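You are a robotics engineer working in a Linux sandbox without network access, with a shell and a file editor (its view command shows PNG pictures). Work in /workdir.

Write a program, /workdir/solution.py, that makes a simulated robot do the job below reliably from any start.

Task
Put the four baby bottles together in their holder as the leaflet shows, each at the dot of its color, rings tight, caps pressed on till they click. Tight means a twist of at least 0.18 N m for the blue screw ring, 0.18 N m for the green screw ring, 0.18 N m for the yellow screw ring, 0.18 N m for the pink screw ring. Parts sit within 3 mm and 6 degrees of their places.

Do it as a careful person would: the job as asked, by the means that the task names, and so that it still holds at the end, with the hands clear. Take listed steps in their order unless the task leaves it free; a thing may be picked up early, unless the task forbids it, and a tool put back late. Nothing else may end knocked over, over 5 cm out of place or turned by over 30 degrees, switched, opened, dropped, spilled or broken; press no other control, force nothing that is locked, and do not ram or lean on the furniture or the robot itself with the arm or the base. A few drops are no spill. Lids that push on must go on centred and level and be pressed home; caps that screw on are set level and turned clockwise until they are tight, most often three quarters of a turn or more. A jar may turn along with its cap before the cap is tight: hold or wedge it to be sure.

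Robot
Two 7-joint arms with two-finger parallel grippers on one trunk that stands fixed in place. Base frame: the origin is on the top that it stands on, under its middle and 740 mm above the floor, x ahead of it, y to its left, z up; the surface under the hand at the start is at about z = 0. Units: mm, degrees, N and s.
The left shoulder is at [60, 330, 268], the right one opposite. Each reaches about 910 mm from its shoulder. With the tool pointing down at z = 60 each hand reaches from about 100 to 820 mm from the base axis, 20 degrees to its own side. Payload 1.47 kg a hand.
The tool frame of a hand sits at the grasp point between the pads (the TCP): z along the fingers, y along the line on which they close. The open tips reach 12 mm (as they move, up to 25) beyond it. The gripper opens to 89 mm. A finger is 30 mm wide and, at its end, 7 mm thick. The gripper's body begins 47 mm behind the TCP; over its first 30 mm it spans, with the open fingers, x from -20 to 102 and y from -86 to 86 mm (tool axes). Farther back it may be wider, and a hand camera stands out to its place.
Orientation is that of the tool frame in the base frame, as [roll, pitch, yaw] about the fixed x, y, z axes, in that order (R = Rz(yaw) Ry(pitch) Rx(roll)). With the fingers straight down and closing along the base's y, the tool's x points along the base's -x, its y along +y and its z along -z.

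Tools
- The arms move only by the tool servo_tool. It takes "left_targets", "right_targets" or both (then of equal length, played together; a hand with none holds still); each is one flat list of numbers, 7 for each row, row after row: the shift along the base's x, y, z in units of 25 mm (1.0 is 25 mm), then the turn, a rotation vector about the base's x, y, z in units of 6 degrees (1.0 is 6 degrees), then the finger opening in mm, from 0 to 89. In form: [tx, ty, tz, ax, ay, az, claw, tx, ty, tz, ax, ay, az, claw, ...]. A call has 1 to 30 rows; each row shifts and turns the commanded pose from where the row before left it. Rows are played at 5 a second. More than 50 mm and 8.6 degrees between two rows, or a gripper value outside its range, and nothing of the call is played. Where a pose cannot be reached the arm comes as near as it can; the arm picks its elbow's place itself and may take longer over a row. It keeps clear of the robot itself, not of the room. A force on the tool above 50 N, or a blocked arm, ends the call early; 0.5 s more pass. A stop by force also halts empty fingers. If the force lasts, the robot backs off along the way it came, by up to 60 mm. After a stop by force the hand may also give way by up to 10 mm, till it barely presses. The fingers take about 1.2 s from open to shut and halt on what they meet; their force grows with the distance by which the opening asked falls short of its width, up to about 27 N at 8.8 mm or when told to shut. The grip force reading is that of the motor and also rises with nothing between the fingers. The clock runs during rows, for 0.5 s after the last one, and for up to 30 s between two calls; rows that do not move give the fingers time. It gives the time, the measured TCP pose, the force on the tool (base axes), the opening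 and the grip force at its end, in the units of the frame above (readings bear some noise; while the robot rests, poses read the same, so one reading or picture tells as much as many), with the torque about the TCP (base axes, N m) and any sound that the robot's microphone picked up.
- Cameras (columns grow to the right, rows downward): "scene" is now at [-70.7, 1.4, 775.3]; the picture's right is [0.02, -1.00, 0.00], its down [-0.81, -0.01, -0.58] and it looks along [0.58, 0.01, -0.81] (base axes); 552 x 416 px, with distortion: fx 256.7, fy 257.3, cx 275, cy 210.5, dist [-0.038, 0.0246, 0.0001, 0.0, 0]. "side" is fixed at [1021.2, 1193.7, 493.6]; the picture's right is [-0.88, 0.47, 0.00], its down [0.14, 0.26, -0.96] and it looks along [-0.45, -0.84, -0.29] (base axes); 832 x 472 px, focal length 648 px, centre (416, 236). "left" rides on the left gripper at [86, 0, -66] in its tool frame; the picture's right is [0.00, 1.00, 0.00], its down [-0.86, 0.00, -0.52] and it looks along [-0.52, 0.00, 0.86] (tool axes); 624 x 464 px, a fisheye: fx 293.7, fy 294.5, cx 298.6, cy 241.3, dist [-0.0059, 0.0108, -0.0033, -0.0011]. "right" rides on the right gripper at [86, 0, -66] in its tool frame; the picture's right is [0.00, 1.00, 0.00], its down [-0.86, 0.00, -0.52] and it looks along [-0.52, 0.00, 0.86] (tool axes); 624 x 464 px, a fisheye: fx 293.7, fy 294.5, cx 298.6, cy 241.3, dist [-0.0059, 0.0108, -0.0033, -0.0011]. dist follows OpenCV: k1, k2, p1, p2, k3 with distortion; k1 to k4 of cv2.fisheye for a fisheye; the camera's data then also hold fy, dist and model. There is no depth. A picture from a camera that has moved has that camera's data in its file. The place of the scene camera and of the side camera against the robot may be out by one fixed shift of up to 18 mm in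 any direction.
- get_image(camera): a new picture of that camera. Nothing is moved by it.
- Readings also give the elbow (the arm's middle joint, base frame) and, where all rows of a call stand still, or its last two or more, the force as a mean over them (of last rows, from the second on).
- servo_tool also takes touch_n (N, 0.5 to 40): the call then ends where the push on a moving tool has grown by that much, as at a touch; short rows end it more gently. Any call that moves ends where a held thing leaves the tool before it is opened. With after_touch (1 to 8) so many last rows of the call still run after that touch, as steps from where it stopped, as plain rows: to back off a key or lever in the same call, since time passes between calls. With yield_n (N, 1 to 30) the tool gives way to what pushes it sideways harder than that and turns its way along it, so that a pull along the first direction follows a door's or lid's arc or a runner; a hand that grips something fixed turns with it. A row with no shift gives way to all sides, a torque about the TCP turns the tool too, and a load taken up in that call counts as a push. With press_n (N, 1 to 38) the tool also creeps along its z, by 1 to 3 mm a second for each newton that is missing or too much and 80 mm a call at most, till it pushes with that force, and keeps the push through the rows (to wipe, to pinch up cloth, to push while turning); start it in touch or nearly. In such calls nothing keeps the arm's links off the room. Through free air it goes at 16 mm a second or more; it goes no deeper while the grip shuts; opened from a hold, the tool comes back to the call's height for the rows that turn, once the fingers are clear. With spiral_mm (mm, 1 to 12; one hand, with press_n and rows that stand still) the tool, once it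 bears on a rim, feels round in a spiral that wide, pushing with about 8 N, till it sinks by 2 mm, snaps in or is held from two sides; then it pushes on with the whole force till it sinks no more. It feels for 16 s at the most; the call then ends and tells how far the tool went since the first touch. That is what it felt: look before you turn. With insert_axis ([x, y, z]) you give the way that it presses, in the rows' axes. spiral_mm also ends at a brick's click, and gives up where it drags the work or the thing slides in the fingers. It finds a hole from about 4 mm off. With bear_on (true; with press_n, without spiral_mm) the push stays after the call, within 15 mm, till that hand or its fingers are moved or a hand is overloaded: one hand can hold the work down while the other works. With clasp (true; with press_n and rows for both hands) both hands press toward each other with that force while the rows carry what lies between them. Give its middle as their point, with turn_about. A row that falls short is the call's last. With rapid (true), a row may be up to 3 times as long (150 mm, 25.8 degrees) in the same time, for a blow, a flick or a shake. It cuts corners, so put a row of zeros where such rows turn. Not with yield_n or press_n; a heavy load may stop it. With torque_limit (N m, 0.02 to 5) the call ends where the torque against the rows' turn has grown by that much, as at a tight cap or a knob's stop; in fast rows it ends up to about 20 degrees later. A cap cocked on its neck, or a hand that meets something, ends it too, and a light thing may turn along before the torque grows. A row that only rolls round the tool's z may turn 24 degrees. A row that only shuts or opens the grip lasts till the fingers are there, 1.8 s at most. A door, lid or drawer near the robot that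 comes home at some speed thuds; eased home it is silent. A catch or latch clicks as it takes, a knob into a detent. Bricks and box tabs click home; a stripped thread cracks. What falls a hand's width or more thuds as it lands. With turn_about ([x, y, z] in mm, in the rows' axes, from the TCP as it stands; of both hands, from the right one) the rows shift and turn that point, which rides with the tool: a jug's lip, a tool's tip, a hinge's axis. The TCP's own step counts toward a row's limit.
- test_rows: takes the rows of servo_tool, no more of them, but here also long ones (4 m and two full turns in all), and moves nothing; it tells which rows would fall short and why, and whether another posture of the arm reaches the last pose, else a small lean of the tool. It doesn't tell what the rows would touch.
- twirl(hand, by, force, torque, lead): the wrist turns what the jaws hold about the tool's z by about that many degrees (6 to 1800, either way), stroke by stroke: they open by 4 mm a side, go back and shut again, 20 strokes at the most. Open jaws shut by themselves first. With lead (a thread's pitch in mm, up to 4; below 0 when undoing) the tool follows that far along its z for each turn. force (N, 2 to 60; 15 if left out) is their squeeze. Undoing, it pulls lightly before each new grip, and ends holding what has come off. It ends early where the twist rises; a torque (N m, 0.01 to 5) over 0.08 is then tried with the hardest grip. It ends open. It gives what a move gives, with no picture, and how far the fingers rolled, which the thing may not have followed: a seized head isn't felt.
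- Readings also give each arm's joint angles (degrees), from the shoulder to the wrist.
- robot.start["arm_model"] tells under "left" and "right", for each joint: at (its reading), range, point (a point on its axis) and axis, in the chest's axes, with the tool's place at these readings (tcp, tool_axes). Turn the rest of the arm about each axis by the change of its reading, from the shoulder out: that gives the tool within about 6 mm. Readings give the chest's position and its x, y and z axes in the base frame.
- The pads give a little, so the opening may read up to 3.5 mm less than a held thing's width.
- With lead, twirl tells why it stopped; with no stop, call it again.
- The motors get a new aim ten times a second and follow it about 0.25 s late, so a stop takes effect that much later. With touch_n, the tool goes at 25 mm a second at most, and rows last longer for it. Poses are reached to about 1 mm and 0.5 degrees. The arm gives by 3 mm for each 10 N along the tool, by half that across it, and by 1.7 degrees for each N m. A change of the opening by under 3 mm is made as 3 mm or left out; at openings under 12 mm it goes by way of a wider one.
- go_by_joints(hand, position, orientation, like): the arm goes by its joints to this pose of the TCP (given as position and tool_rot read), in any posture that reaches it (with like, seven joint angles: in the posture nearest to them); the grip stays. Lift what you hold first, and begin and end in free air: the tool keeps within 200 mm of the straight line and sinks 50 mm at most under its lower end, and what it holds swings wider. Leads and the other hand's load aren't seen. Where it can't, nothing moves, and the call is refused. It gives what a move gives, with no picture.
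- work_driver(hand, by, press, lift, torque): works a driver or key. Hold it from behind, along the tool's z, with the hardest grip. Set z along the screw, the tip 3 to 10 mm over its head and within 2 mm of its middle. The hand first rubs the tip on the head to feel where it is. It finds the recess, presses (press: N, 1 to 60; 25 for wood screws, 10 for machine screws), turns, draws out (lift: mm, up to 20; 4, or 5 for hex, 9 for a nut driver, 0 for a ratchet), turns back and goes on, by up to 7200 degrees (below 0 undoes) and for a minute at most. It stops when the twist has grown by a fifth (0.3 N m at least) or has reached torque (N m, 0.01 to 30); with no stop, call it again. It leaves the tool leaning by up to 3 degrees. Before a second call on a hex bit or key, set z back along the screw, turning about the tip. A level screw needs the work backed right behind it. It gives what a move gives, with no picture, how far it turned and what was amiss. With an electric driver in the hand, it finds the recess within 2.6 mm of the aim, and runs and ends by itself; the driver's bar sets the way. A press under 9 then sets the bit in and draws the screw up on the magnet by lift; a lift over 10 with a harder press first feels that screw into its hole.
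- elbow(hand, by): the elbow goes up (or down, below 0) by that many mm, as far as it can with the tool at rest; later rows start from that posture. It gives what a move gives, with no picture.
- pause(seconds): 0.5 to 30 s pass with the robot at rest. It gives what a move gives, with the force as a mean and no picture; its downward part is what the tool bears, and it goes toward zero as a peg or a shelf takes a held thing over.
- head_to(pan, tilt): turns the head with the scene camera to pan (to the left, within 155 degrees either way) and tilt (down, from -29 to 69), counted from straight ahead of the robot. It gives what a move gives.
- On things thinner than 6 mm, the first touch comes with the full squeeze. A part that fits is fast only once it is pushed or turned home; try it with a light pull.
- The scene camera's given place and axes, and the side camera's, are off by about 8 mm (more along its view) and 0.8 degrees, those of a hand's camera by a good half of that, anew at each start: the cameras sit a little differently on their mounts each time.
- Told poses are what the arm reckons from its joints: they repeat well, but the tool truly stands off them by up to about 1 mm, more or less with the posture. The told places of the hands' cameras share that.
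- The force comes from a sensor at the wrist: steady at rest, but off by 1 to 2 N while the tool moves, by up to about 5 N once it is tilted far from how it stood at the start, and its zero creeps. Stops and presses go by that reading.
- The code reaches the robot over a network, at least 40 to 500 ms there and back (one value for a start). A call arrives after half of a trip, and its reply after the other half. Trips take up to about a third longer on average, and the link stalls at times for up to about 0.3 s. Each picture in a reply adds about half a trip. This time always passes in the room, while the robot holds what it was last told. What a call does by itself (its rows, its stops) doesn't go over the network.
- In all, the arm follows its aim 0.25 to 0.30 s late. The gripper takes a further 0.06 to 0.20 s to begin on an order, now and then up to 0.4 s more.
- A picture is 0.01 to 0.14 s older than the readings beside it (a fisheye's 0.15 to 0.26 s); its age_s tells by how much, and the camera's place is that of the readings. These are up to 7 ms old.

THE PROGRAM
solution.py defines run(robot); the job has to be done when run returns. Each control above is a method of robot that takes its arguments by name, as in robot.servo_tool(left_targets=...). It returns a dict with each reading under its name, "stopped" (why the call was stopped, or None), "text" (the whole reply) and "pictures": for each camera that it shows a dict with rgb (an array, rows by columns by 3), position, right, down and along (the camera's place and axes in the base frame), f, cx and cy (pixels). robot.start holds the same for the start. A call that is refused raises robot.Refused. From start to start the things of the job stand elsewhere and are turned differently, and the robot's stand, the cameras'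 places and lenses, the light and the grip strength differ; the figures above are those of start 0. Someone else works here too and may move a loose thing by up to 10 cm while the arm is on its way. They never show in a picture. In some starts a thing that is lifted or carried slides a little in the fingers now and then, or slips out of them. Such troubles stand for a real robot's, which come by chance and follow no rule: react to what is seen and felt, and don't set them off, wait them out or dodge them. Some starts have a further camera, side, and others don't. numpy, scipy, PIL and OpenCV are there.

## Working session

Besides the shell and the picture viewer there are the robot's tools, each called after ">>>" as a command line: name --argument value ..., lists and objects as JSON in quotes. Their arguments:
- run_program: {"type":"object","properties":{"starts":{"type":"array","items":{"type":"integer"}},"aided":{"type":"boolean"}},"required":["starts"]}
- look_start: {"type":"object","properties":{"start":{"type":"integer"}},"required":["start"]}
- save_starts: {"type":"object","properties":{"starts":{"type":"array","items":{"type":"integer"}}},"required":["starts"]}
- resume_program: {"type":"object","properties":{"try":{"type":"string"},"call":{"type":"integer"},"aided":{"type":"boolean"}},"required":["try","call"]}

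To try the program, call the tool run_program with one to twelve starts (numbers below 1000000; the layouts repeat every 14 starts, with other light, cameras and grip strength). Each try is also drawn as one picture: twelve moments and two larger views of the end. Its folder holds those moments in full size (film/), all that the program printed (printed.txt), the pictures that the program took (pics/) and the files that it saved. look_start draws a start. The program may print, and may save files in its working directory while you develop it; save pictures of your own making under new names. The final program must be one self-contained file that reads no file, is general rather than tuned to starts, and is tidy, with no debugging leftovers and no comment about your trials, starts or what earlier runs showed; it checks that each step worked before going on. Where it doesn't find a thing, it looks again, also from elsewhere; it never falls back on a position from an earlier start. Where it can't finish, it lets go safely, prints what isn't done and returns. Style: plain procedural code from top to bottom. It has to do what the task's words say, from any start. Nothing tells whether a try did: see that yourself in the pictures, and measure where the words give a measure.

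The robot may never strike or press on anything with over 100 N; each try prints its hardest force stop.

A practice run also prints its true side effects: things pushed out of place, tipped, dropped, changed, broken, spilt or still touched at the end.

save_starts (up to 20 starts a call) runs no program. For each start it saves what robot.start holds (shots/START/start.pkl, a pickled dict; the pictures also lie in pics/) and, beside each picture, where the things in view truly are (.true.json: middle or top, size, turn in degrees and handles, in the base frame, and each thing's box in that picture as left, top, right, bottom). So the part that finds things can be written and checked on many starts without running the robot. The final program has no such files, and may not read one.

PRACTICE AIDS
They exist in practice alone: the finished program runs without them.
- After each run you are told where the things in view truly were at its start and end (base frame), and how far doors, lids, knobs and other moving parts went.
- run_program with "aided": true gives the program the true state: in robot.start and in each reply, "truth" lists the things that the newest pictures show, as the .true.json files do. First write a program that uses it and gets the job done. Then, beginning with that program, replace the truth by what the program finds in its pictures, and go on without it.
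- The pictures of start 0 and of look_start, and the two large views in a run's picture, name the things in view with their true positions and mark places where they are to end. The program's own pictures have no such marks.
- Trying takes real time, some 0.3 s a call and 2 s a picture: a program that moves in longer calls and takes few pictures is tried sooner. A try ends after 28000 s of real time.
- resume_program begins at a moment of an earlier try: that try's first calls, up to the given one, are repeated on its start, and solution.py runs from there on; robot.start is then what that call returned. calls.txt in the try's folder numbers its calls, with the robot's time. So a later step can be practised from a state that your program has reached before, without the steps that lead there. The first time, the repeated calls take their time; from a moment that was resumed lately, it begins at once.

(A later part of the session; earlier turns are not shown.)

```bash
cd /workdir && wc -l src/*.py && cat build.sh && cat src/head.py src/motion.py
```

```text
   40 src/collect.py
   79 src/debug.py
   94 src/fallen.py
   93 src/head.py
  581 src/job.py
  257 src/motion.py
  153 src/vision.py
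 1297 total
#!/bin/bash
cd /workdir; cat src/head.py src/motion.py src/vision.py src/fallen.py src/job.py "$@" > solution.py; python3 -m py_compile solution.py; rm -rf __pycache__
"""Assemble four baby bottles in their holder: bottles, vent tubes, nipples, rings, caps."""
import collections
import functools
import itertools

import cv2
import numpy as np
from scipy.optimize import least_squares
from scipy.spatial.transform import Rotation

HANDS = ("left", "right")
SIDE = {"left": 1, "right": -1}
OTHER = {"left": "right", "right": "left"}
SHOULDER = {"left": np.array([60.0, 330.0, 268.0]), "right": np.array([60.0, -330.0, 268.0])}
UP = np.array([0.0, 0.0, 1.0])
OPEN = 88.0
PARK_Z = 320.0
SAFE_Z = 200.0
# Distances from an arm's foot: the least and the most at which it works, below which its wrist has to be flipped,
# and up to which it can push firmly.
NEAREST = 130.0
REACH = 700.0
CRAMPED = 240.0
STRONG = 650.0
# Joint angles in the usual posture and with the wrist flipped, the tool being at one and the same place.
USUAL = np.array([0.0, -40.0, 0.0, 143.0, 0.0, 77.0, 50.0])
FLIPPED = np.array([-60.0, -15.0, 49.0, 118.0, -168.0, -72.0, -146.0])

COLOURS = ("pink", "yellow", "green", "blue")
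# Hue (from, to) and saturation (from, to) of each tint, after white balance.
TINTS = {"pink": (-60, 10, 0.2, 9), "yellow": (43, 70, 0.5, 9), "green": (80, 165, 0.2, 9), "blue": (190, 240, 0.22, 9),
         "cream": (28, 65, 0.12, 0.65), "white": (-60, 300, 0, 0.28)}
# The edges that a round thing shows from above. Each is the outline round some circles (radius, height over its foot).
EDGES = {
    "well": [[(32.8, 22)], [(27.4, 22)]],
    "bottle": [[(26.2, 0), (27.3, 3.5), (27.1, 73.5), (20.4, 100)], [(20.2, 100)], [(17.2, 100)]],
    "tube": [[(20.2, 71.7), (20.2, 73.2)], [(9.7, 76.9)]],
    "nipple": [[(20, 1.2), (20.4, 2.7)], [(13.9, 3.2), (14, 13.7), (11, 20.2), (5, 28.2), (4.8, 34.2), (2.5, 37)]],
    "ring": [[(25.8, 0), (26.4, 10), (23.2, 18.5)], [(23.4, 18.5)], [(14.3, 18.5)]],
    "cap": [[(26, 0.8), (26.7, 19.8), (25, 29.8), (20.5, 39.3), (15.5, 44.8), (6, 46.8)]],
}
# The cut (radius, height) through each part's wall, and the tilts at which it comes to rest after a fall.
WALLS = {
    "bottle": [(0, 0), (25, 0), (27.2, 3), (27.2, 73.5), (25, 79), (20.3, 84), (20.3, 100), (17.2, 100), (17.2, 80), (0, 80)],
    "tube": [(0, 0), (4.5, 0), (4.5, 64), (17.3, 64), (17.3, 70), (20.2, 70), (20.2, 73), (9.8, 73), (9.8, 77.5), (0, 77.5)],
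    "nipple": [(11, 0), (20.3, 0), (20.3, 3), (14, 3), (14, 13), (11, 20), (5, 28), (4.8, 33), (2.5, 36.5), (0, 37), (0, 24), (11, 13)],
    "ring": [(22, 0), (26.2, 0), (26.2, 10), (23.3, 10), (23.3, 18.5), (14.3, 18.5), (14.3, 16), (22, 16)],
    "cap": [(0, 0), (26.2, 0), (26.7, 19), (25, 29), (20.5, 39), (15.5, 44), (6, 46.5), (0, 46.5)],
}
RESTS = {"bottle": (0, 90), "tube": (0, 80, 100, 180), "nipple": (0, 30, 90, 115, 140), "ring": (0, 20, 90, 160, 180),
         "cap": (0, 20, 95, 118, 180)}
# Where a fallen part is gripped: the height over its foot, the opening asked and the opening that results.
WAISTS = {"bottle": (58.0, 0.0, 53.0), "tube": (79.0, 0.0, 40.0), "nipple": (10.0, 30.0, 36.0), "ring": (10.0, 0.0, 52.0),
          "cap": (18.0, 46.0, 51.0)}
# Balls (x, y, z, radius) in the tool's axes that fill the gripper, its camera and the wrist.
HAND = [(0, -58, -58, 22), (0, 58, -58, 22), (0, 0, -80, 38), (86, 0, -66, 27), (0, 0, -120, 50), (0, 0, -170, 50), (0, 0, -230, 55)]
# The tool's lean (camera side up) with which a part can be set down.
LEANS = (-25.0, 60.0)
# A circle (radius, height) on which a thing shows its tint.
SKIN = {"bottle": (22, 80), "tube": (13, 73), "nipple": (7, 12), "ring": (19, 18), "cap": (12, 30)}
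PLATE_Z = 10.0
WELL_Z = 32.0
DOT_RADIUS = 6.0
DOT_Z = 10.8
DOT_PITCH = 84.7
DOT_TO_WELL = 41.6
# The parts in the leaflet's order. height: foot to top; depth: foot to TCP in the grip; wide, shut: openings asked
# before and in the grip; gap: opening that results; hover, carry: TCP heights; meet, seat: height of the foot where
# the part first bears on the one below, and where it ends.
PARTS = {
    "bottle": dict(height=100, depth=70.0, wide=72, shut=0, gap=52.8, hover=175, carry=200, lead=30, meet=10.0, seat=10.0, under="well"),
    "tube": dict(height=78, depth=98.0, wide=34, shut=0, gap=20.1, hover=165, carry=238, lead=76, meet=42.7, seat=40.0, under="bottle"),
    "nipple": dict(height=36, depth=28.8, wide=44, shut=18, gap=19.5, hover=105, carry=200, lead=10, meet=117.4, seat=113.0, under="tube"),
    "ring": dict(height=18.5, depth=24.0, wide=68, shut=0, gap=51.9, hover=100, carry=200, lead=44, meet=107.5, seat=99.0, under="nipple"),
    "cap": dict(height=46, depth=32.5, wide=70, shut=46, gap=50.4, hover=115, carry=205, lead=40, meet=113.0, seat=112.0, under="ring"),
}
# Scores from which on a fallen part counts as found: at once, and after everything has been searched.
CERTAIN = 1.0
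LIKELY = 0.75
SLIDE = 9.0
FIRM = 40.0
THREAD = 4.0
TWIST = 0.24
RING_STEP = 46.5
LEDGE_GRIP = 36.2

state = {"aim": {}, "grip": {}, "mount": {}, "heard": [], "views": collections.deque(maxlen=24)}


class Trouble(Exception):
    """A step did not go as it should."""


# ---------------------------------------------------------------- moving the arms

def turn(vector):
    """Rotation matrix of a rotation vector in degrees."""
    return Rotation.from_rotvec(np.radians(vector)).as_matrix()


def upright(yaw, lean=0.0):
    """Tool orientation with the fingers down and the camera toward the given bearing, its side raised by the lean."""
    return turn(yaw * UP) @ turn([0.0, 180.0 - lean, 0.0]) @ np.diag([-1.0, -1.0, 1.0])


def bearing(vector):
    return np.degrees(np.arctan2(vector[1], vector[0]))


def heading(angle):
    return np.array([np.cos(np.radians(angle)), np.sin(np.radians(angle))])


def wrap(angle):
    return (angle + 180.0) % 360.0 - 180.0


def at(xy, z):
    return np.array([xy[0], xy[1], z], float)


def apart(one, other):
    """Level distance between places."""
    return np.linalg.norm(one[..., :2] - other[..., :2], axis=-1)


def reading(hand, name):
    return np.array(state["last"][f"{hand}_{name}"], float)


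def pose(hand):
    return reading(hand, "position"), Rotation.from_euler("xyz", reading(hand, "tool_rot"), degrees=True).as_matrix()


def tip(gap):
    """How far the fingertips reach beyond the TCP at this opening."""
    return np.sqrt(55.0 ** 2 - (gap / 2 - 9.0) ** 2) - 30.0


def holding():
    """Whether the fingers still hold what they took."""
    if not state["held"]:
        return False
    hand = state["held"]["hand"]
    return reading(hand, "grasp_force") > 1.0 and reading(hand, "finger_gap") > state["held"]["gap"] - 4.0


def play(hand, poses, **options):
    """Lead the commanded pose through poses, one row each. Returns why it stopped, or None."""
    rows = []
    for position, rotation in poses:
        before, facing = state["aim"][hand]
        spin = np.degrees(Rotation.from_matrix(rotation @ facing.T).as_rotvec())
        rows.append([*(position - before) / 25.0, *spin / 6.0, state["grip"][hand]])
        state["aim"][hand] = position, rotation
    for first in range(0, len(rows), 30):
        targets = [float(value) for row in rows[first:first + 30] for value in row]
        state["last"] = state["robot"].servo_tool(**{f"{hand}_targets": targets}, **options)
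        state["heard"] += [line for line in state["last"]["text"].split("\n") if line.startswith("heard")]
        if state["held"] and not holding():
            state["left at"] = reading(hand, "position")
            raise Trouble(f"the {state['held']['kind']} slipped out")
        if state["last"]["stopped"]:
            state["aim"][hand] = pose(hand)
            return state["last"]["stopped"]
    return None


def line(hand, position, rotation=None, step=30.0, rest=0):
    """Poses along the straight way from the commanded pose, and some at rest at its end."""
    start, facing = state["aim"][hand]
    rotation = facing if rotation is None else rotation
    spin = np.degrees(Rotation.from_matrix(rotation @ facing.T).as_rotvec())
    count = int(max(np.linalg.norm(position - start) / step, np.linalg.norm(spin) / 8.0)) + 1
    shares = np.minimum(np.arange(1, count + rest + 1) / count, 1.0)
    return [(start + (position - start) * share, turn(spin * share) @ facing) for share in shares]


def move(hand, position, rotation=None, step=30.0, rest=0, **options):
    """Move straight through free air, making up for what the arm stood off its aim."""
    state["aim"][hand] = pose(hand)
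    return play(hand, line(hand, position, rotation, step, rest), **options)


def around(hand, radius, angle, z):
    """A place by its distance and bearing from the arm's foot."""
    return at(SHOULDER[hand][:2] + radius * heading(angle), z)


def within(hand, place, near=NEAREST, far=REACH):
    """The place, brought to between these distances from the arm's foot, and into reach at its height."""
    far = min(far, 74.0 + np.sqrt(645.0 ** 2 - (place[2] - 21.0) ** 2))
    return around(hand, np.clip(apart(place, SHOULDER[hand]), near, far), bearing(place - SHOULDER[hand]), place[2])


def reaches(hand, place):
    return NEAREST - 12.0 < apart(place, SHOULDER[hand]) < REACH and apart(place, SHOULDER[OTHER[hand]]) > 135.0


def cramped(hand, place):
    """Close to its own foot the arm has to work with the wrist flipped outward."""
    return apart(place, SHOULDER[hand]) < CRAMPED


def flipped(hand):
    return reading(hand, "joint angles")[5] < 0.0


def yaw_range(hand, place):
    """The least and the greatest yaw that suit the wrist at this place."""
    middle = bearing(place - SHOULDER[hand])
    if not cramped(hand, place):
        return middle - 80.0, middle + 80.0
    widest = np.clip((apart(place, SHOULDER[hand]) - 92.0) * 1.33, 30.0, 130.0)
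    return tuple(sorted(middle + SIDE[hand] * np.array([20.0, widest])))


def swing(hand, position, yaw, height):
    """Rise, swing round the arm's own foot at a safe height, and sink to a place in free air."""
    start, facing = state["aim"][hand] = pose(hand)
    foot = SHOULDER[hand]
    wrist = 0.0 if flipped(hand) else SIDE[hand] * reading(hand, "joint angles")[6]
    angles = np.array([bearing(start - foot), bearing(position - foot)])
    radii = np.array([apart(start, foot), apart(position, foot)])
    yaws = angles + [wrist + wrap(bearing(facing[:, 0]) - angles[0] - wrist), wrap(yaw - angles[1])]
    heights = np.maximum([start[2], position[2]], height)
    poses = line(hand, at(start, heights[0]), upright(yaws[0]), 40.0)
    length = np.linalg.norm([np.ptp(radii), np.ptp(heights), radii.max() * np.radians(np.ptp(angles))])
    count = int(max(length / 40.0, np.ptp(yaws) / 8.0)) + 1
    for share in np.arange(1, count + 1) / count:
        angle, radius, z, spin = (ends[0] + (ends[1] - ends[0]) * share for ends in (angles, radii, heights, yaws))
        poses.append((around(hand, radius, angle, z), upright(spin)))
    count = int((heights[1] - position[2]) / 30.0) + 1
    poses += [(at(position, z), upright(yaw)) for z in np.linspace(heights[1], position[2], count + 1)[1:]]
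    stopped = play(hand, [(within(hand, place, 0.0), rotation) for place, rotation in poses + poses[-1:]])
    if stopped or np.linalg.norm(reading(hand, "position") - position) > 6.0:
        raise Trouble(f"the {hand} hand did not get to {position.round()}: {stopped or 'out of reach'}")


def tool_at(hand, joints):
    """The tool's pose at these joint angles."""
    model = state["model"][hand]
    position, rotation = np.array(model["tcp"]), np.array(model["tool_axes"]).T
    for zero, point, axis, angle in reversed(list(zip(model["at"], model["point"], model["axis"], joints))):
        spin = turn((angle - zero) * np.array(axis))
        position, rotation = point + spin @ (position - point), spin @ rotation
    return position + state["last"]["chest position"], rotation


def change_posture(hand, goal, height):
    """Take the arm to these joint angles in the free air ahead of it, in shorter steps where a long one is refused."""
    position, rotation = tool_at(hand, goal)
    swing(hand, position, bearing(rotation[:, 0]), height)
    start, share, step = reading(hand, "joint angles"), 0.0, 0.125 if state["held"] else 1.0
    while share < 1.0:
        joints = start + (goal - start) * min(share + step, 1.0)
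        position, rotation = tool_at(hand, joints)
        angles = Rotation.from_matrix(rotation).as_euler("xyz", degrees=True)
        try:
            state["last"] = state["robot"].go_by_joints(hand=hand, position=position.tolist(), orientation=angles.tolist(),
                                                        like=joints.tolist())
            share += step
        except state["robot"].Refused:
            step /= 2.0
            if step < 0.01:
                raise Trouble(f"the {hand} arm could not change its posture") from None
    state["aim"][hand] = pose(hand)


def travel(hand, position, yaw, height=SAFE_Z, work=None):
    """Bring the hand to a position, in the posture for the place where it is to work, its elbow not sticking out."""
    flip = cramped(hand, position if work is None else work)
    if not flipped(hand) and not state["held"] and abs(reading(hand, "joint angles")[2]) > 40.0:
        rise(hand, height)
        state["last"] = state["robot"].elbow(hand=hand, by=150.0)
    if flipped(hand) != flip:
        change_posture(hand, FLIPPED if flip else USUAL, height)
    swing(hand, within(hand, position), yaw, height)


def roll(hand, yaw):
    """Turn the wrist alone to this yaw."""
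    position, rotation = state["aim"][hand]
    middle = bearing(position - SHOULDER[hand])
    by = wrap(yaw - middle) - wrap(bearing(rotation[:, 0]) - middle)
    angles = np.linspace(0.0, by, int(abs(by) / 23.0) + 2)[1:]
    play(hand, [(position, turn(-angle * rotation[:, 2]) @ rotation) for angle in [*angles, by]])


def fingers(hand, gap):
    """Open or shut the fingers; returns the opening that they come to."""
    state["grip"][hand] = gap
    play(hand, [state["aim"][hand]] * 2)
    return float(reading(hand, "finger_gap"))


def park(hand):
    place = around(hand, 380.0, SIDE[hand] * 20.0, PARK_Z)
    if np.linalg.norm(reading(hand, "position") - place) > 10.0:
        travel(hand, place, 0.0, 260.0)


def sink(hand, goal, guard, slowly=0.0):
    """Go down to the goal, the last stretch slowly; True if the hand met something on the way."""
    rotation = state["aim"][hand][1]
    if 0.0 < slowly < reading(hand, "position")[2] - goal[2] and move(hand, goal + slowly * UP, rotation, step=5.0, touch_n=guard):
        return True
    return bool(move(hand, goal, rotation, step=1.5 if slowly else 5.0, rest=1, touch_n=guard))


def rise(hand, z):
    position, rotation = pose(hand)
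    return move(hand, at(position, max(z, position[2])), upright(bearing(rotation[:, 0])), step=20.0)


def give(hand):
    """How far the tool shifts (mm) and tilts (degrees) for each newton that pushes it up."""
    position, elbow = reading(hand, "position"), reading(hand, "elbow")
    wrist = position + at((-76.0 if flipped(hand) else 76.0) * heading(bearing(elbow - position)), 247.0)
    shift, tilt = 0.28 * UP, np.zeros(3)
    for joint, softness in ((SHOULDER[hand], 1.04), (elbow, 0.77), (wrist, 3.64)):
        lever = (position - joint) / 1000.0
        bend = softness * np.cross(lever, UP)
        shift, tilt = shift + np.cross(bend, lever), tilt + np.degrees(bend / 1000.0)
    return shift, tilt


def loaded(hand, position, yaw, force):
    """The aim that keeps the tool upright at this place while it pushes down with this force."""
    shift, tilt = give(hand)
    return position - force * shift, turn(-force * tilt) @ upright(yaw)


def press(hand, position, yaw, force, zero):
    """Push straight down from a place in touch; returns the place from which that push holds."""
    for goal in (force,) * 5 if force < 25.0 else (22.0, force, force, force, force):
        if play(hand, line(hand, *loaded(hand, position, yaw, goal), step=3.0, rest=2)):
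            raise Trouble("the push was stopped")
        missing = goal - (reading(hand, "ft_force")[2] - zero)
        if goal == force and abs(missing) < 2.0:
            break
        position = position - np.clip(missing * give(hand)[0][2], -3.0, 3.0) * UP
    return position


def ease(hand, position, yaw):
    """Take the push off."""
    play(hand, line(hand, position, upright(yaw), step=5.0, rest=1))
```

```bash
cd /workdir && cat src/vision.py
```

```text
# ---------------------------------------------------------------- seeing

def mounted(view, mount):
    """The view with its camera shifted (mm) and turned (degrees) along the camera's own axes."""
    told = view["told"]
    axes = Rotation.from_matrix(np.stack([told["right"], told["down"], told["along"]], 1)).as_matrix()
    return dict(view, eye=told["position"] + axes @ mount[:3], axes=axes @ turn(mount[3:]))


def develop(picture, mount):
    """A hand camera's picture with its tints and its field of edges (directions doubled, contrast evened out)."""
    light = np.log(cv2.GaussianBlur(picture["rgb"].astype(np.float32), (0, 0), 0.8) + 4.0)
    red, green, blue = np.moveaxis(light, -1, 0)
    chroma = red - (green + blue) / 2 + 0.866j * (green - blue)
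    palest = light.min(-1)
    grey = chroma[palest >= np.percentile(palest, 75)]
    white = np.median(grey.real) + 1j * np.median(grey.imag)
    hue, depth = (np.angle(chroma - white, deg=True) + 60) % 360 - 60, np.abs(chroma - white)
    tints = {name: ((hue >= a) & (hue <= b) & (depth >= c) & (depth <= d) & (light.max(-1) > 3.3)).astype(np.uint8)
             for name, (a, b, c, d) in TINTS.items()}
    light = np.dstack([light.mean(-1), chroma.real, chroma.imag]).astype(np.float32)
    slope = cv2.Scharr(light, -1, 1, 0) + 1j * cv2.Scharr(light, -1, 0, 1)
    edges = (slope ** 2) @ np.array([1.0, 0.5, 0.5], np.float32)
    edges /= cv2.GaussianBlur(np.abs(edges), (0, 0), 2.0) + 3.0 * np.median(np.abs(edges[palest >= np.median(palest)]))
    return mounted({"told": picture, "tints": tints, "depth": depth, "gone": [], "hits": {}, "edges": np.dstack([edges.real, edges.imag])}, mount)


def look(hand):
    picture = state["robot"].get_image(camera=hand)["pictures"][hand]
    return develop(picture, state["mount"].get(hand, np.zeros(6)))


def project(view, points):
    """Pixels of points given in the base frame."""
    lens = view["told"]
    x, y, z = np.moveaxis((points - view["eye"]) @ view["axes"], -1, 0)
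    radial = np.hypot(x, y) + 1e-9
    angle = np.arctan2(radial, z)
    scale = angle * np.polyval([*lens["dist"][::-1], 1.0], angle ** 2) / radial
    return np.stack([lens["cx"] + lens["f"] * x * scale, lens["cy"] + lens["fy"] * y * scale], -1)


def unproject(view, pixels, z):
    """Points at the given height that show at these pixels."""
    lens = view["told"]
    x, y = (pixels[..., 0] - lens["cx"]) / lens["f"], (pixels[..., 1] - lens["cy"]) / lens["fy"]
    angle = radial = np.hypot(x, y) + 1e-9
    for _ in range(4):
        angle = radial / np.polyval([*lens["dist"][::-1], 1.0], angle ** 2)
    rays = np.stack([x / radial * np.sin(angle), y / radial * np.sin(angle), np.cos(angle)], -1) @ view["axes"].T
    return view["eye"] + rays * ((z - view["eye"][2]) / np.minimum(rays[..., 2:], -1e-3))


def sample(image, pixels):
    return np.concatenate([cv2.remap(image, pixels[first:first + 30000].astype(np.float32), None, cv2.INTER_LINEAR)
                           for first in range(0, len(pixels), 30000)])


def spokes(count):
    return np.vstack([heading(np.arange(count) * 360.0 / count), np.zeros(count)]).T


def outlines(view, kind, places, count):
    """Points on the edges of an upright thing at each of the places, and the edges' directions there."""
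    outward, offsets = spokes(count), places - view["eye"]
    points = []
    for circles in EDGES[kind]:
        radii, heights = np.array(circles, float).T
        outer = (((offsets @ outward.T)[..., None] + radii) / (-offsets[:, 2, None, None] - heights)).argmax(-1)
        points.append(places[:, None] + radii[outer, None] * outward + heights[outer, None] * UP)
    return np.concatenate(points, 1), np.tile(np.cross(UP, outward), (len(points), 1))


def follows(view, points, along):
    """How well the picture's edges follow each set of points in its directions: 0 by chance, over 1 at best."""
    pixels = project(view, points)
    run = (project(view, points + 0.1 * along) - pixels) @ np.array([1.0, 1j])
    edges = sample(view["edges"], pixels) @ np.array([1.0, 1j])
    return -(edges * (run.conj() / np.abs(run)) ** 2).real.mean(1)


def match(view, kind, places, count=48):
    return follows(view, *outlines(view, kind, places, count))


def tinted(view, kind, tint, places):
    """The share of a thing at each of the places that has this tint."""
    radius, height = SKIN[kind]
    return sample(view["tints"][tint], project(view, places[:, None] + radius * spokes(10) + height * UP)).mean(1)


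def grid(middle, span, step):
    steps = np.arange(-(span // step), span // step + 1) * step
    return middle + np.stack(np.meshgrid(steps, steps, [0.0]), -1).reshape(-1, 3)


def fit(view, kind, near, span):
    """The level place near the given one that a thing fits best, and how well."""
    for step in (1.0, 0.2):
        places = grid(near, span, step)
        scores = match(view, kind, places)
        near, span = places[scores.argmax()], 1.1
    return near, scores.max()


def filled(view, kind, tint, place):
    """How well the tint fills the outline of a thing at this place and keeps within it, from 0 to 1."""
    pixels = project(view, outlines(view, kind, place[None], 48)[0][0, :48])
    middle = (pixels.min(0) + pixels.max(0)) / 2
    sizes = np.array([0.2, 0.5, 0.82, 1.25])[:, None, None]
    core, half, brim, beyond = sample(view["tints"][tint], middle + sizes * (pixels - middle)).mean(1)
    inside = brim if kind in ("ring", "bottle") else brim * (core + half) / 2
    return np.sqrt(inside) * (1.0 - beyond if tint in COLOURS else 1.0)


def search(view, kind, tint, span=450.0, near=None):
    """The likeliest places of a thing that stands on a board, as (score, place), the best first."""
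    step = (view["eye"][2] - PLATE_Z - SKIN[kind][1]) / 130.0
    places = grid(at(view["eye"] if near is None else near, PLATE_Z + (3.0 if kind == "tube" else 0)), span, step)
    places = places[tinted(view, kind, tint, places) > 0.45]
    found = []
    if len(places):
        scores = match(view, kind, places, count=16)
        while len(found) < 12 and scores.max() > 0.3:
            place, score = fit(view, kind, places[scores.argmax()], step)
            found.append((score * filled(view, kind, tint, place), place))
            scores[np.linalg.norm(places - place, axis=1) < 20.0] = 0.0
    return sorted(found, key=lambda item: -item[0])


def fit_heights(view, kind, near):
    """Like fit, once for a foot on a board and once for one on the table; the thing stays on the line of sight."""
    middle = near + SKIN[kind][1] * UP - view["eye"]
    return [fit(view, kind, near - middle * drop / middle[2], 3.0) for drop in ((0.0,) if kind == "tube" else (0.0, PLATE_Z))]


def dots(view):
    """Pixel and place of everything that looks like a dot on the holder, by colour."""
    found = {colour: [] for colour in COLOURS}
    for colour in COLOURS:
        count, labels, stats, _ = cv2.connectedComponentsWithStats(view["tints"][colour])
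        for label in np.flatnonzero((stats[:, 4] > 20) & (stats[:, 4] < 4000)):
            rows, columns = np.nonzero(labels == label)
            weights = view["depth"][rows, columns]
            core = weights > 0.55 * np.percentile(weights, 80)
            pixels = np.stack([columns, rows], 1)
            radii = 2 * np.sqrt(np.abs(np.linalg.eigvalsh(np.cov(unproject(view, pixels[core], DOT_Z)[:, :2].T))))
            if np.all(np.abs(radii - DOT_RADIUS) < 1.5):
                pixel = np.average(pixels, 0, weights)
                found[colour].append((pixel, unproject(view, pixel, DOT_Z)))
    return found
```

```bash
cd /workdir && cat src/fallen.py src/debug.py /tmp/drop2.py /tmp/drop3.py
```

```text
# ---------------------------------------------------------------- seeing a part that has fallen

def unit(vectors):
    return vectors / (np.linalg.norm(vectors, axis=-1, keepdims=True) + 1e-9)


def edge_marks(kind, across, up):
    """Points on a part's rims and on its outline for an eye in this direction, and the edges' directions there."""
    corners, points, along = np.array(WALLS[kind], float), [], []
    for before, corner, after in zip(np.roll(corners, 1, 0), corners, np.roll(corners, -1, 0)):
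        outward = spokes(1 + int(corner[0] * 6.0))
        bend = wrap(bearing(after - corner) - bearing(corner - before))
        faces = [higher * across * outward[:, 0] - wider * up for wider, higher in (corner - before, after - corner)]
        outward = outward[(corner[0] > 0.0) & (bend > 0.0) & ((bend > 45.0) | (faces[0] * faces[1] <= 0.0))]
        points += [corner[0] * outward + corner[1] * UP]
        along += [np.cross(UP, outward)]
        wider, higher = after - corner
        if abs(wider * up) < abs(higher * across) and corner[0] + after[0] > 0.0:
            shares = np.arange(0.5, np.hypot(wider, higher))[:, None] / np.hypot(wider, higher)
            for side in (-1.0, 1.0):
                outward = at(heading(side * np.degrees(np.arccos(wider * up / (higher * across)))), 0.0)
                points += [corner[0] * outward + corner[1] * UP + shares * (wider * outward + higher * UP)]
                along += [np.tile(unit(wider * outward + higher * UP), (len(shares), 1))]
    return np.concatenate(points), np.concatenate(along)


@functools.cache
def contours(kind):
    """The edge marks that the part itself does not hide, from its middle, for an eye 0, 2, ... 180 degrees off its axis."""
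    wall = cv2.fillPoly(np.zeros((420, 130), np.uint8), [(np.array(WALLS[kind]) * 4 + [0, 8]).astype(np.int32)], 1)
    wall, table = cv2.erode(wall, np.ones((5, 5))) * (kind != "cap"), []
    for up, across in heading(np.arange(0.0, 181.0, 2.0)).T:
        points, along = edge_marks(kind, across, up)
        rays = points[:, None] + np.outer(np.arange(1.0, 110.0, 0.5), [across, 0.0, up])
        shown = np.flatnonzero(~sample(wall, np.stack([apart(rays, np.zeros(2)) * 4, rays[..., 2] * 4 + 8], -1)).any(1))
        shown = shown[np.linspace(0, len(shown) - 1, 96).astype(int)]
        table.append((points[shown] - PARTS[kind]["height"] / 2 * UP, along[shown]))
    return np.array(table)


def contour(view, kind, middles, axes, stride=1):
    """Points on the visible edges of a part with each of these middles and axes, and the edges' directions."""
    sights = unit(view["eye"] - middles)
    sideways = unit(np.cross(axes, sights))
    frames = np.stack([np.cross(sideways, axes), sideways, axes], 1)
    angles = np.degrees(np.arccos((axes * sights).sum(1)))
    marks = contours(kind)[np.rint(angles / 2.0).astype(int), :, ::stride] @ frames[:, None]
    return middles[:, None] + marks[:, 0], marks[:, 1]


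def rest_height(kind, up):
    """How high a part's middle lies over its lowest point, by the upward share of its axis."""
    radii, heights = np.array(WALLS[kind]).T
    return (np.outer(np.sqrt(np.abs(1.0 - up ** 2)), radii) - np.outer(up, heights - PARTS[kind]["height"] / 2)).max(1)


def refine(views, kind, tint, middle, axis):
    """The pose near the given one that the views bear out best, one of three being allowed to be hidden."""
    nudges = np.array(list(itertools.product((0.0, -1.0, 1.0), repeat=5)))
    sight, floor = middle - np.mean([view["eye"] for view in views], 0), middle[2] - rest_height(kind, axis[2])
    for step in (3.0, 3.0, 3.0, 2.0, 2.0, 1.5, 1.0, 1.0, 0.5):
        middles = middle + step * nudges[:, :3] @ [[1.0, 0.0, 0.0], [0.0, 1.0, 0.0], sight / sight[2]]
        axes = unit(axis + 2.0 * step / max(PARTS[kind]["height"], 40.0) * nudges[:, 3:] @ np.linalg.svd([axis])[2][1:])
        scores = np.sort([follows(view, *contour(view, kind, middles, axes)) for view in views], 0)
        scores = np.average(scores, 0, [0.5, 1.0, 1.0][-len(views):])
        lowest = middles[:, 2] - rest_height(kind, axes[:, 2])
        scores -= 0.05 * (np.maximum(-1.0 - lowest, 0.0) + np.maximum(lowest - floor - 7.0, 0.0))
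        middle, axis = middles[scores.argmax()], axes[scores.argmax()]
    radius, height = SKIN[kind]
    skin = middle + (height - PARTS[kind]["height"] / 2) * axis + radius * spokes(12)[:, :2] @ np.linalg.svd([axis])[2][1:]
    share = max(sample(view["tints"][tint], project(view, skin[None])).mean() for view in views)
    return scores.max() * np.sqrt(min(share + 0.2, 1.0)), middle, axis


def search_fallen(views, kind, tint, spots):
    """The likeliest poses of a part that rests in any way on one of the spots, as (score, middle, axis), the best first."""
    found, best = [], []
    for view, tilt in itertools.product(views, RESTS[kind]):
        up, across = heading(tilt)
        places = spots + rest_height(kind, up) * UP
        pixels = project(view, places[:, None] + SKIN[kind][0] * spokes(6))
        likely = sample(view["tints"][tint], pixels).mean(1) > 0.4
        if kind == "tube":
            likely &= sample(cv2.blur(np.linalg.norm(view["edges"], axis=-1), (15, 15)), pixels).mean(1) > 0.3
        places = places[likely]
        for axis in across * spokes(1 + int(across * max(PARTS[kind]["height"], 40.0) * 0.6)) + up * UP if len(places) else ():
            scores = follows(view, *contour(view, kind, places, np.tile(axis, (len(places), 1)), 3))
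            found += [(scores[k], places[k], axis) for k in np.argsort(-scores)[:20]]
    for _, middle, axis in sorted(found, key=lambda item: -item[0]):
        if len(best) < 30 and all(np.linalg.norm(middle - other) > 12.0 or axis @ way < 0.85 for other, way in best):
            best.append((middle, axis))
    return sorted((refine(views, kind, tint, *guess) for guess in best), key=lambda item: -item[0])




# ---- development wrapper
import pickle, traceback, time as _time
LOG = open('log.txt', 'w'); REC = []; CTX = []
np.set_printoptions(precision=1, suppress=True, linewidth=250)
def _f(x):
    if isinstance(x, dict): return '{..}'
    if isinstance(x, (tuple, list)): return '(' + ' '.join(_f(y) for y in x) + ')'
    if isinstance(x, np.ndarray): return '[' + ','.join(f'{y:.1f}' for y in x.ravel()) + ']' if x.size < 9 else 'M'
    if isinstance(x, (float, np.floating)): return f'{x:.2f}'
    return str(x)[:150]
def log(*a): print(f"{state['last']['time_s']:.0f}", ' ' * len(CTX), *[x if isinstance(x, str) else _f(x) for x in a], file=LOG, flush=True)
def _wrap(name, enter=True, only=None):
    f = globals()[name]
    def g(*a, **k):
        show = only is None or CTX and CTX[-1] in only
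        if enter and show: log('>' + name, a)
        CTX.append(name)
        try: r = f(*a, **k)
        except Trouble as e:
            if show: log('!' + name, str(e))
            raise
        finally: CTX.pop()
        if show and r is not None: log('<' + name, *([] if enter else [a]), r)
        return r
    globals()[name] = g
_play, _look, _run = play, look, run
def play(hand, poses, **o):
    r = _play(hand, poses, **o); l = state['last']; _truth(l)
    odd = [x for x in l['text'].split('\n') if 'short' in x or not x.startswith(('left', 'right', 'chest', 'head', 'time_s', 'stopped', 'hardest', 'stops')) and x.strip()]
    if r or odd or CTX and CTX[-1] in ('press', 'stroke', 'sink', 'fingers', 'ease', 'roll', 'pick_fallen'):
        log('.' + (CTX[-1] if CTX else ''), reading(hand, 'position'), reading(hand, 'tool_rot'), 'F', reading(hand, 'ft_force'), 'Mz', l[hand + '_moment'][2], 'g', l[hand + '_finger_gap'], l[hand + '_grasp_force'], (r or '').split('; the commanded')[0][-90:], ' '.join(odd)[-250:] + (str(l[hand + '_joint angles']) if 'short' in l['text'] else ''))
    return r
def _truth(reply):
    if not state['held'] or 'truth' not in reply: return
    p, r = pose(state['held']['hand']); kind = state['held']['kind']
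    near = [(np.linalg.norm(np.array(t['centre']) - p), i) for i, t in enumerate(reply['truth']) if 'centre' in t and kind in t['name']]
    if not near: return
    t = reply['truth'][min(near)[1]]
    if min(near)[0] < 90: log('TRUE', CTX[-1] if CTX else '', t['name'], (np.array(t['centre']) - p) @ r, 'tilt', t.get('tilt'), 'exp', state['held']['foot'] + PARTS[kind]['height'] / 2 * upright(0, state['held']['lean'])[2])
    b = [u for u in reply['truth'] if u['name'] == state['job'][1] + ' baby bottle']
    if min(near)[0] < 75 and b and kind != 'bottle' and 'lower' in CTX and np.linalg.norm(np.subtract(t['centre'], b[0]['centre'])[:2]) < 20: log('OFF', kind, np.subtract(t['centre'], b[0]['centre']) @ r)
def look(hand):
    reply = state['robot'].get_image(camera=hand); _truth(reply)
    v = develop(reply['pictures'][hand], state['mount'].get(hand, np.zeros(6))); REC.append((list(CTX), state.get('job'), hand, v['told'], pose(hand), state['mount'].get(hand), state.get('wells'), state.get('facing'), (state['held'] or {}).get('foot'), reply.get('truth'))); log('look', len(REC) - 1, hand, pose(hand)[0], 'q', reading(hand, 'joint angles').round())
    return v
_mount = mount
ONLY = None
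ARM = {'left': {'at': [42.49, 18.37, 4.17, 83.54, -1.34, 78.18, -133.25], 'range': [[-175.0, 175.0], [-116.0, 118.0], [-175.0, 175.0], [-3.0, 181.0], [-175.0, 175.0], [-95.0, 178.0], [-175.0, 175.0]], 'point': [[60.0, 330.0, 0.0], [60.0, 330.0, 0.0], [128.1, 267.6, 278.1], [162.1, 231.2, 261.6], [404.1, -23.2, 267.1], [404.1, -23.2, 267.1], [456.2, -78.5, 170.0]], 'axis': [[0.0, 0.0, -1.0], [0.6755, 0.7374, 0.0], [-0.2324, 0.2129, -0.949], [0.7246, 0.6888, -0.0229], [-0.6708, 0.7126, 0.2055], [0.7281, 0.6855, -0.0001], [0.0005, -0.0003, 1.0]], 'slides': [False, False, False, False, False, False, False], 'tcp': [456.1, -78.4, 20.2], 'tool_axes': [[-1.0, -0.0003, 0.0005], [-0.0003, 1.0, 0.0003], [-0.0005, 0.0003, -1.0]]}, 'right': {'at': [-79.79, -15.29, -7.99, 121.82, -2.22, 73.31, 93.11], 'range': [[-175.0, 175.0], [-116.0, 118.0], [-175.0, 175.0], [-3.0, 181.0], [-175.0, 175.0], [-95.0, 178.0], [-175.0, 175.0]], 'point': [[60.0, -330.0, 0.0], [60.0, -330.0, 0.0], [46.3, -254.0, 282.7], [48.0, -304.6, 296.4], [64.2, -654.6, 272.4], [64.2, -654.6, 272.4], [68.3, -730.5, 175.4]], 'axis': [[0.0, 0.0, 1.0], [0.9842, 0.1773, 0.0], [-0.0468, 0.2595, 0.9646], [0.9984, 0.0436, 0.0367], [0.0523, -0.9566, -0.2867], [0.9985, 0.0547, -0.0004], [-0.0004, -0.0005, -1.0]], 'slides': [False, False, False, False, False, False, False], 'tcp': [68.2, -730.6, 25.6], 'tool_axes': [[-1.0, -0.0004, 0.0004], [-0.0004, 1.0, -0.0005], [-0.0004, -0.0005, -1.0]]}}
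def mount(kind, colour, *a):
    if ONLY and kind not in ONLY and (kind, colour) not in ONLY: return None
    state['job'] = kind, colour
    return _mount(kind, colour, *a)
for n in ('mount', 'calibrate', 'hover', 'pick', 'set_on', 'stroke', 'press_home', 'put_back', 'screw_ring', 'fasten', 'change_posture', 'lower', 'recover', 'pick_fallen', 'find_fallen'):
    if n in globals(): _wrap(n)
for n in ('fit_heights',): _wrap(n, False)
_wrap('inspect', False, ())
_sf, _pg = search_fallen, plan_grip
def search_fallen(views, kind, tint, spots):
    t = _time.process_time(); r = _sf(views, kind, tint, spots)
    tr = [(np.array(u['centre']), u.get('tilt')) for u in REC[-1][9] or [] if kind in u['name'] and r and apart(np.array(u['centre']), r[0][1]) < 20]
    log('SF', len(views), kind, *[f'{s:.2f} {_f(m)} t{np.degrees(np.arccos(a[2])):.0f}' for s, m, a in r[:1] + [x for x in r if apart(x[1], r[0][1]) > 15 or x[2] @ r[0][2] < .8][:1]], 'true', tr, f'cpu{_time.process_time() - t:.0f}')
    return r
def plan_grip(hand, kind, middle, axis):
    p, r = _pg(hand, kind, middle, axis)
    log('PLAN', p, 'z', r[:, 2] * 10, 'x', r[:, 0] * 10, 'needed', np.degrees(np.arctan2(axis @ r[:, 0], -axis @ r[:, 2])), 'clear', clearance(p[None], r[None], WAISTS[kind][2] + 14, middle[2] - rest_height(kind, axis[2])[0])[0])
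    return p, r
_withdraw = withdraw
def withdraw():
    import sys; log('!trouble', str(sys.exc_info()[1])); _withdraw()
for n in ('press', 'sink', 'fingers', 'ease', 'roll', 'overlook', 'swing', 'search'): _wrap(n, False, ())
_wrap('fit', False, ('set_on', 'fasten', 'hover', 'hand_over'))
def run(robot):
    if 'arm_model' not in robot.start: robot.start['arm_model'] = ARM
    try: _run(robot)
    except Exception: log(traceback.format_exc()); print(traceback.format_exc()[-400:])
    log('mounts', *state['mount'].values())
    pickle.dump(REC, open('rec.pkl', 'wb'))

DROPPED = set(); RNG = []
def drop(colour):
    hand, kind = state['held']['hand'], state['held']['kind']
    if not RNG: RNG.append(np.random.default_rng(int(abs(reading('left', 'joint angles').sum()) * 1000)))
    p = reading(hand, 'position'); poses = line(hand, at(well(colour), p[2]), step=30.0)
    k = int(RNG[0].integers(0, len(poses))); rows = []
    for i, (q, r) in enumerate(poses[:k + 1]):
        rows += [*((q - p) / 25.0), 0, 0, 0, state['grip'][hand] if i < k else state['held']['gap'] + 12]; p = q
    state['grip'][hand] = float(state['held']['gap'] + 12)
    state['last'] = state['robot'].servo_tool(**{hand + '_targets': [float(x) for x in rows]})
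    state['last'] = state['robot'].pause(seconds=2.0)
    log('DROP', kind, colour, p); state['left at'] = p; state['aim'][hand] = pose(hand)
    raise Trouble('dropped on purpose')
_set_on = set_on
def set_on(colour):
    key = state['held']['kind'], colour
    if key not in DROPPED and WANTED(*key):
        DROPPED.add(key); drop(colour)
    return _set_on(colour)
WANTED = lambda kind, colour: True
def assemble():
    find_holder()
    for hand in HANDS[::-1]: calibrate(hand)
    for kind, following in (('bottle', 'tube'), ('tube', 'nipple')):
        for colour in ('blue', 'pink'):
            if state['next'][colour] == kind:
                wrong = mount(kind, colour); log('RESULT', kind, colour, str(wrong))
                if not wrong: state['next'][colour] = following
    for kind in ('nipple', 'ring', 'cap'):
        state['job'] = kind, 'blue'; state['left at'] = None; log('>mount', (kind, 'blue')); home = None; wrong = 'gave up'
        for attempt in range(4):
            try:
                bring(kind, 'blue', 0.0)
                if home is None: home = state['held']['origin']; drop('blue')
                state['held']['origin'] = home; state['held']['yaw'] = 0.0; put_back(); wrong = None; break
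            except Trouble as t:
                withdraw()
                if 'not found' in str(t): break
        log('RESULT', kind, str(wrong))
```

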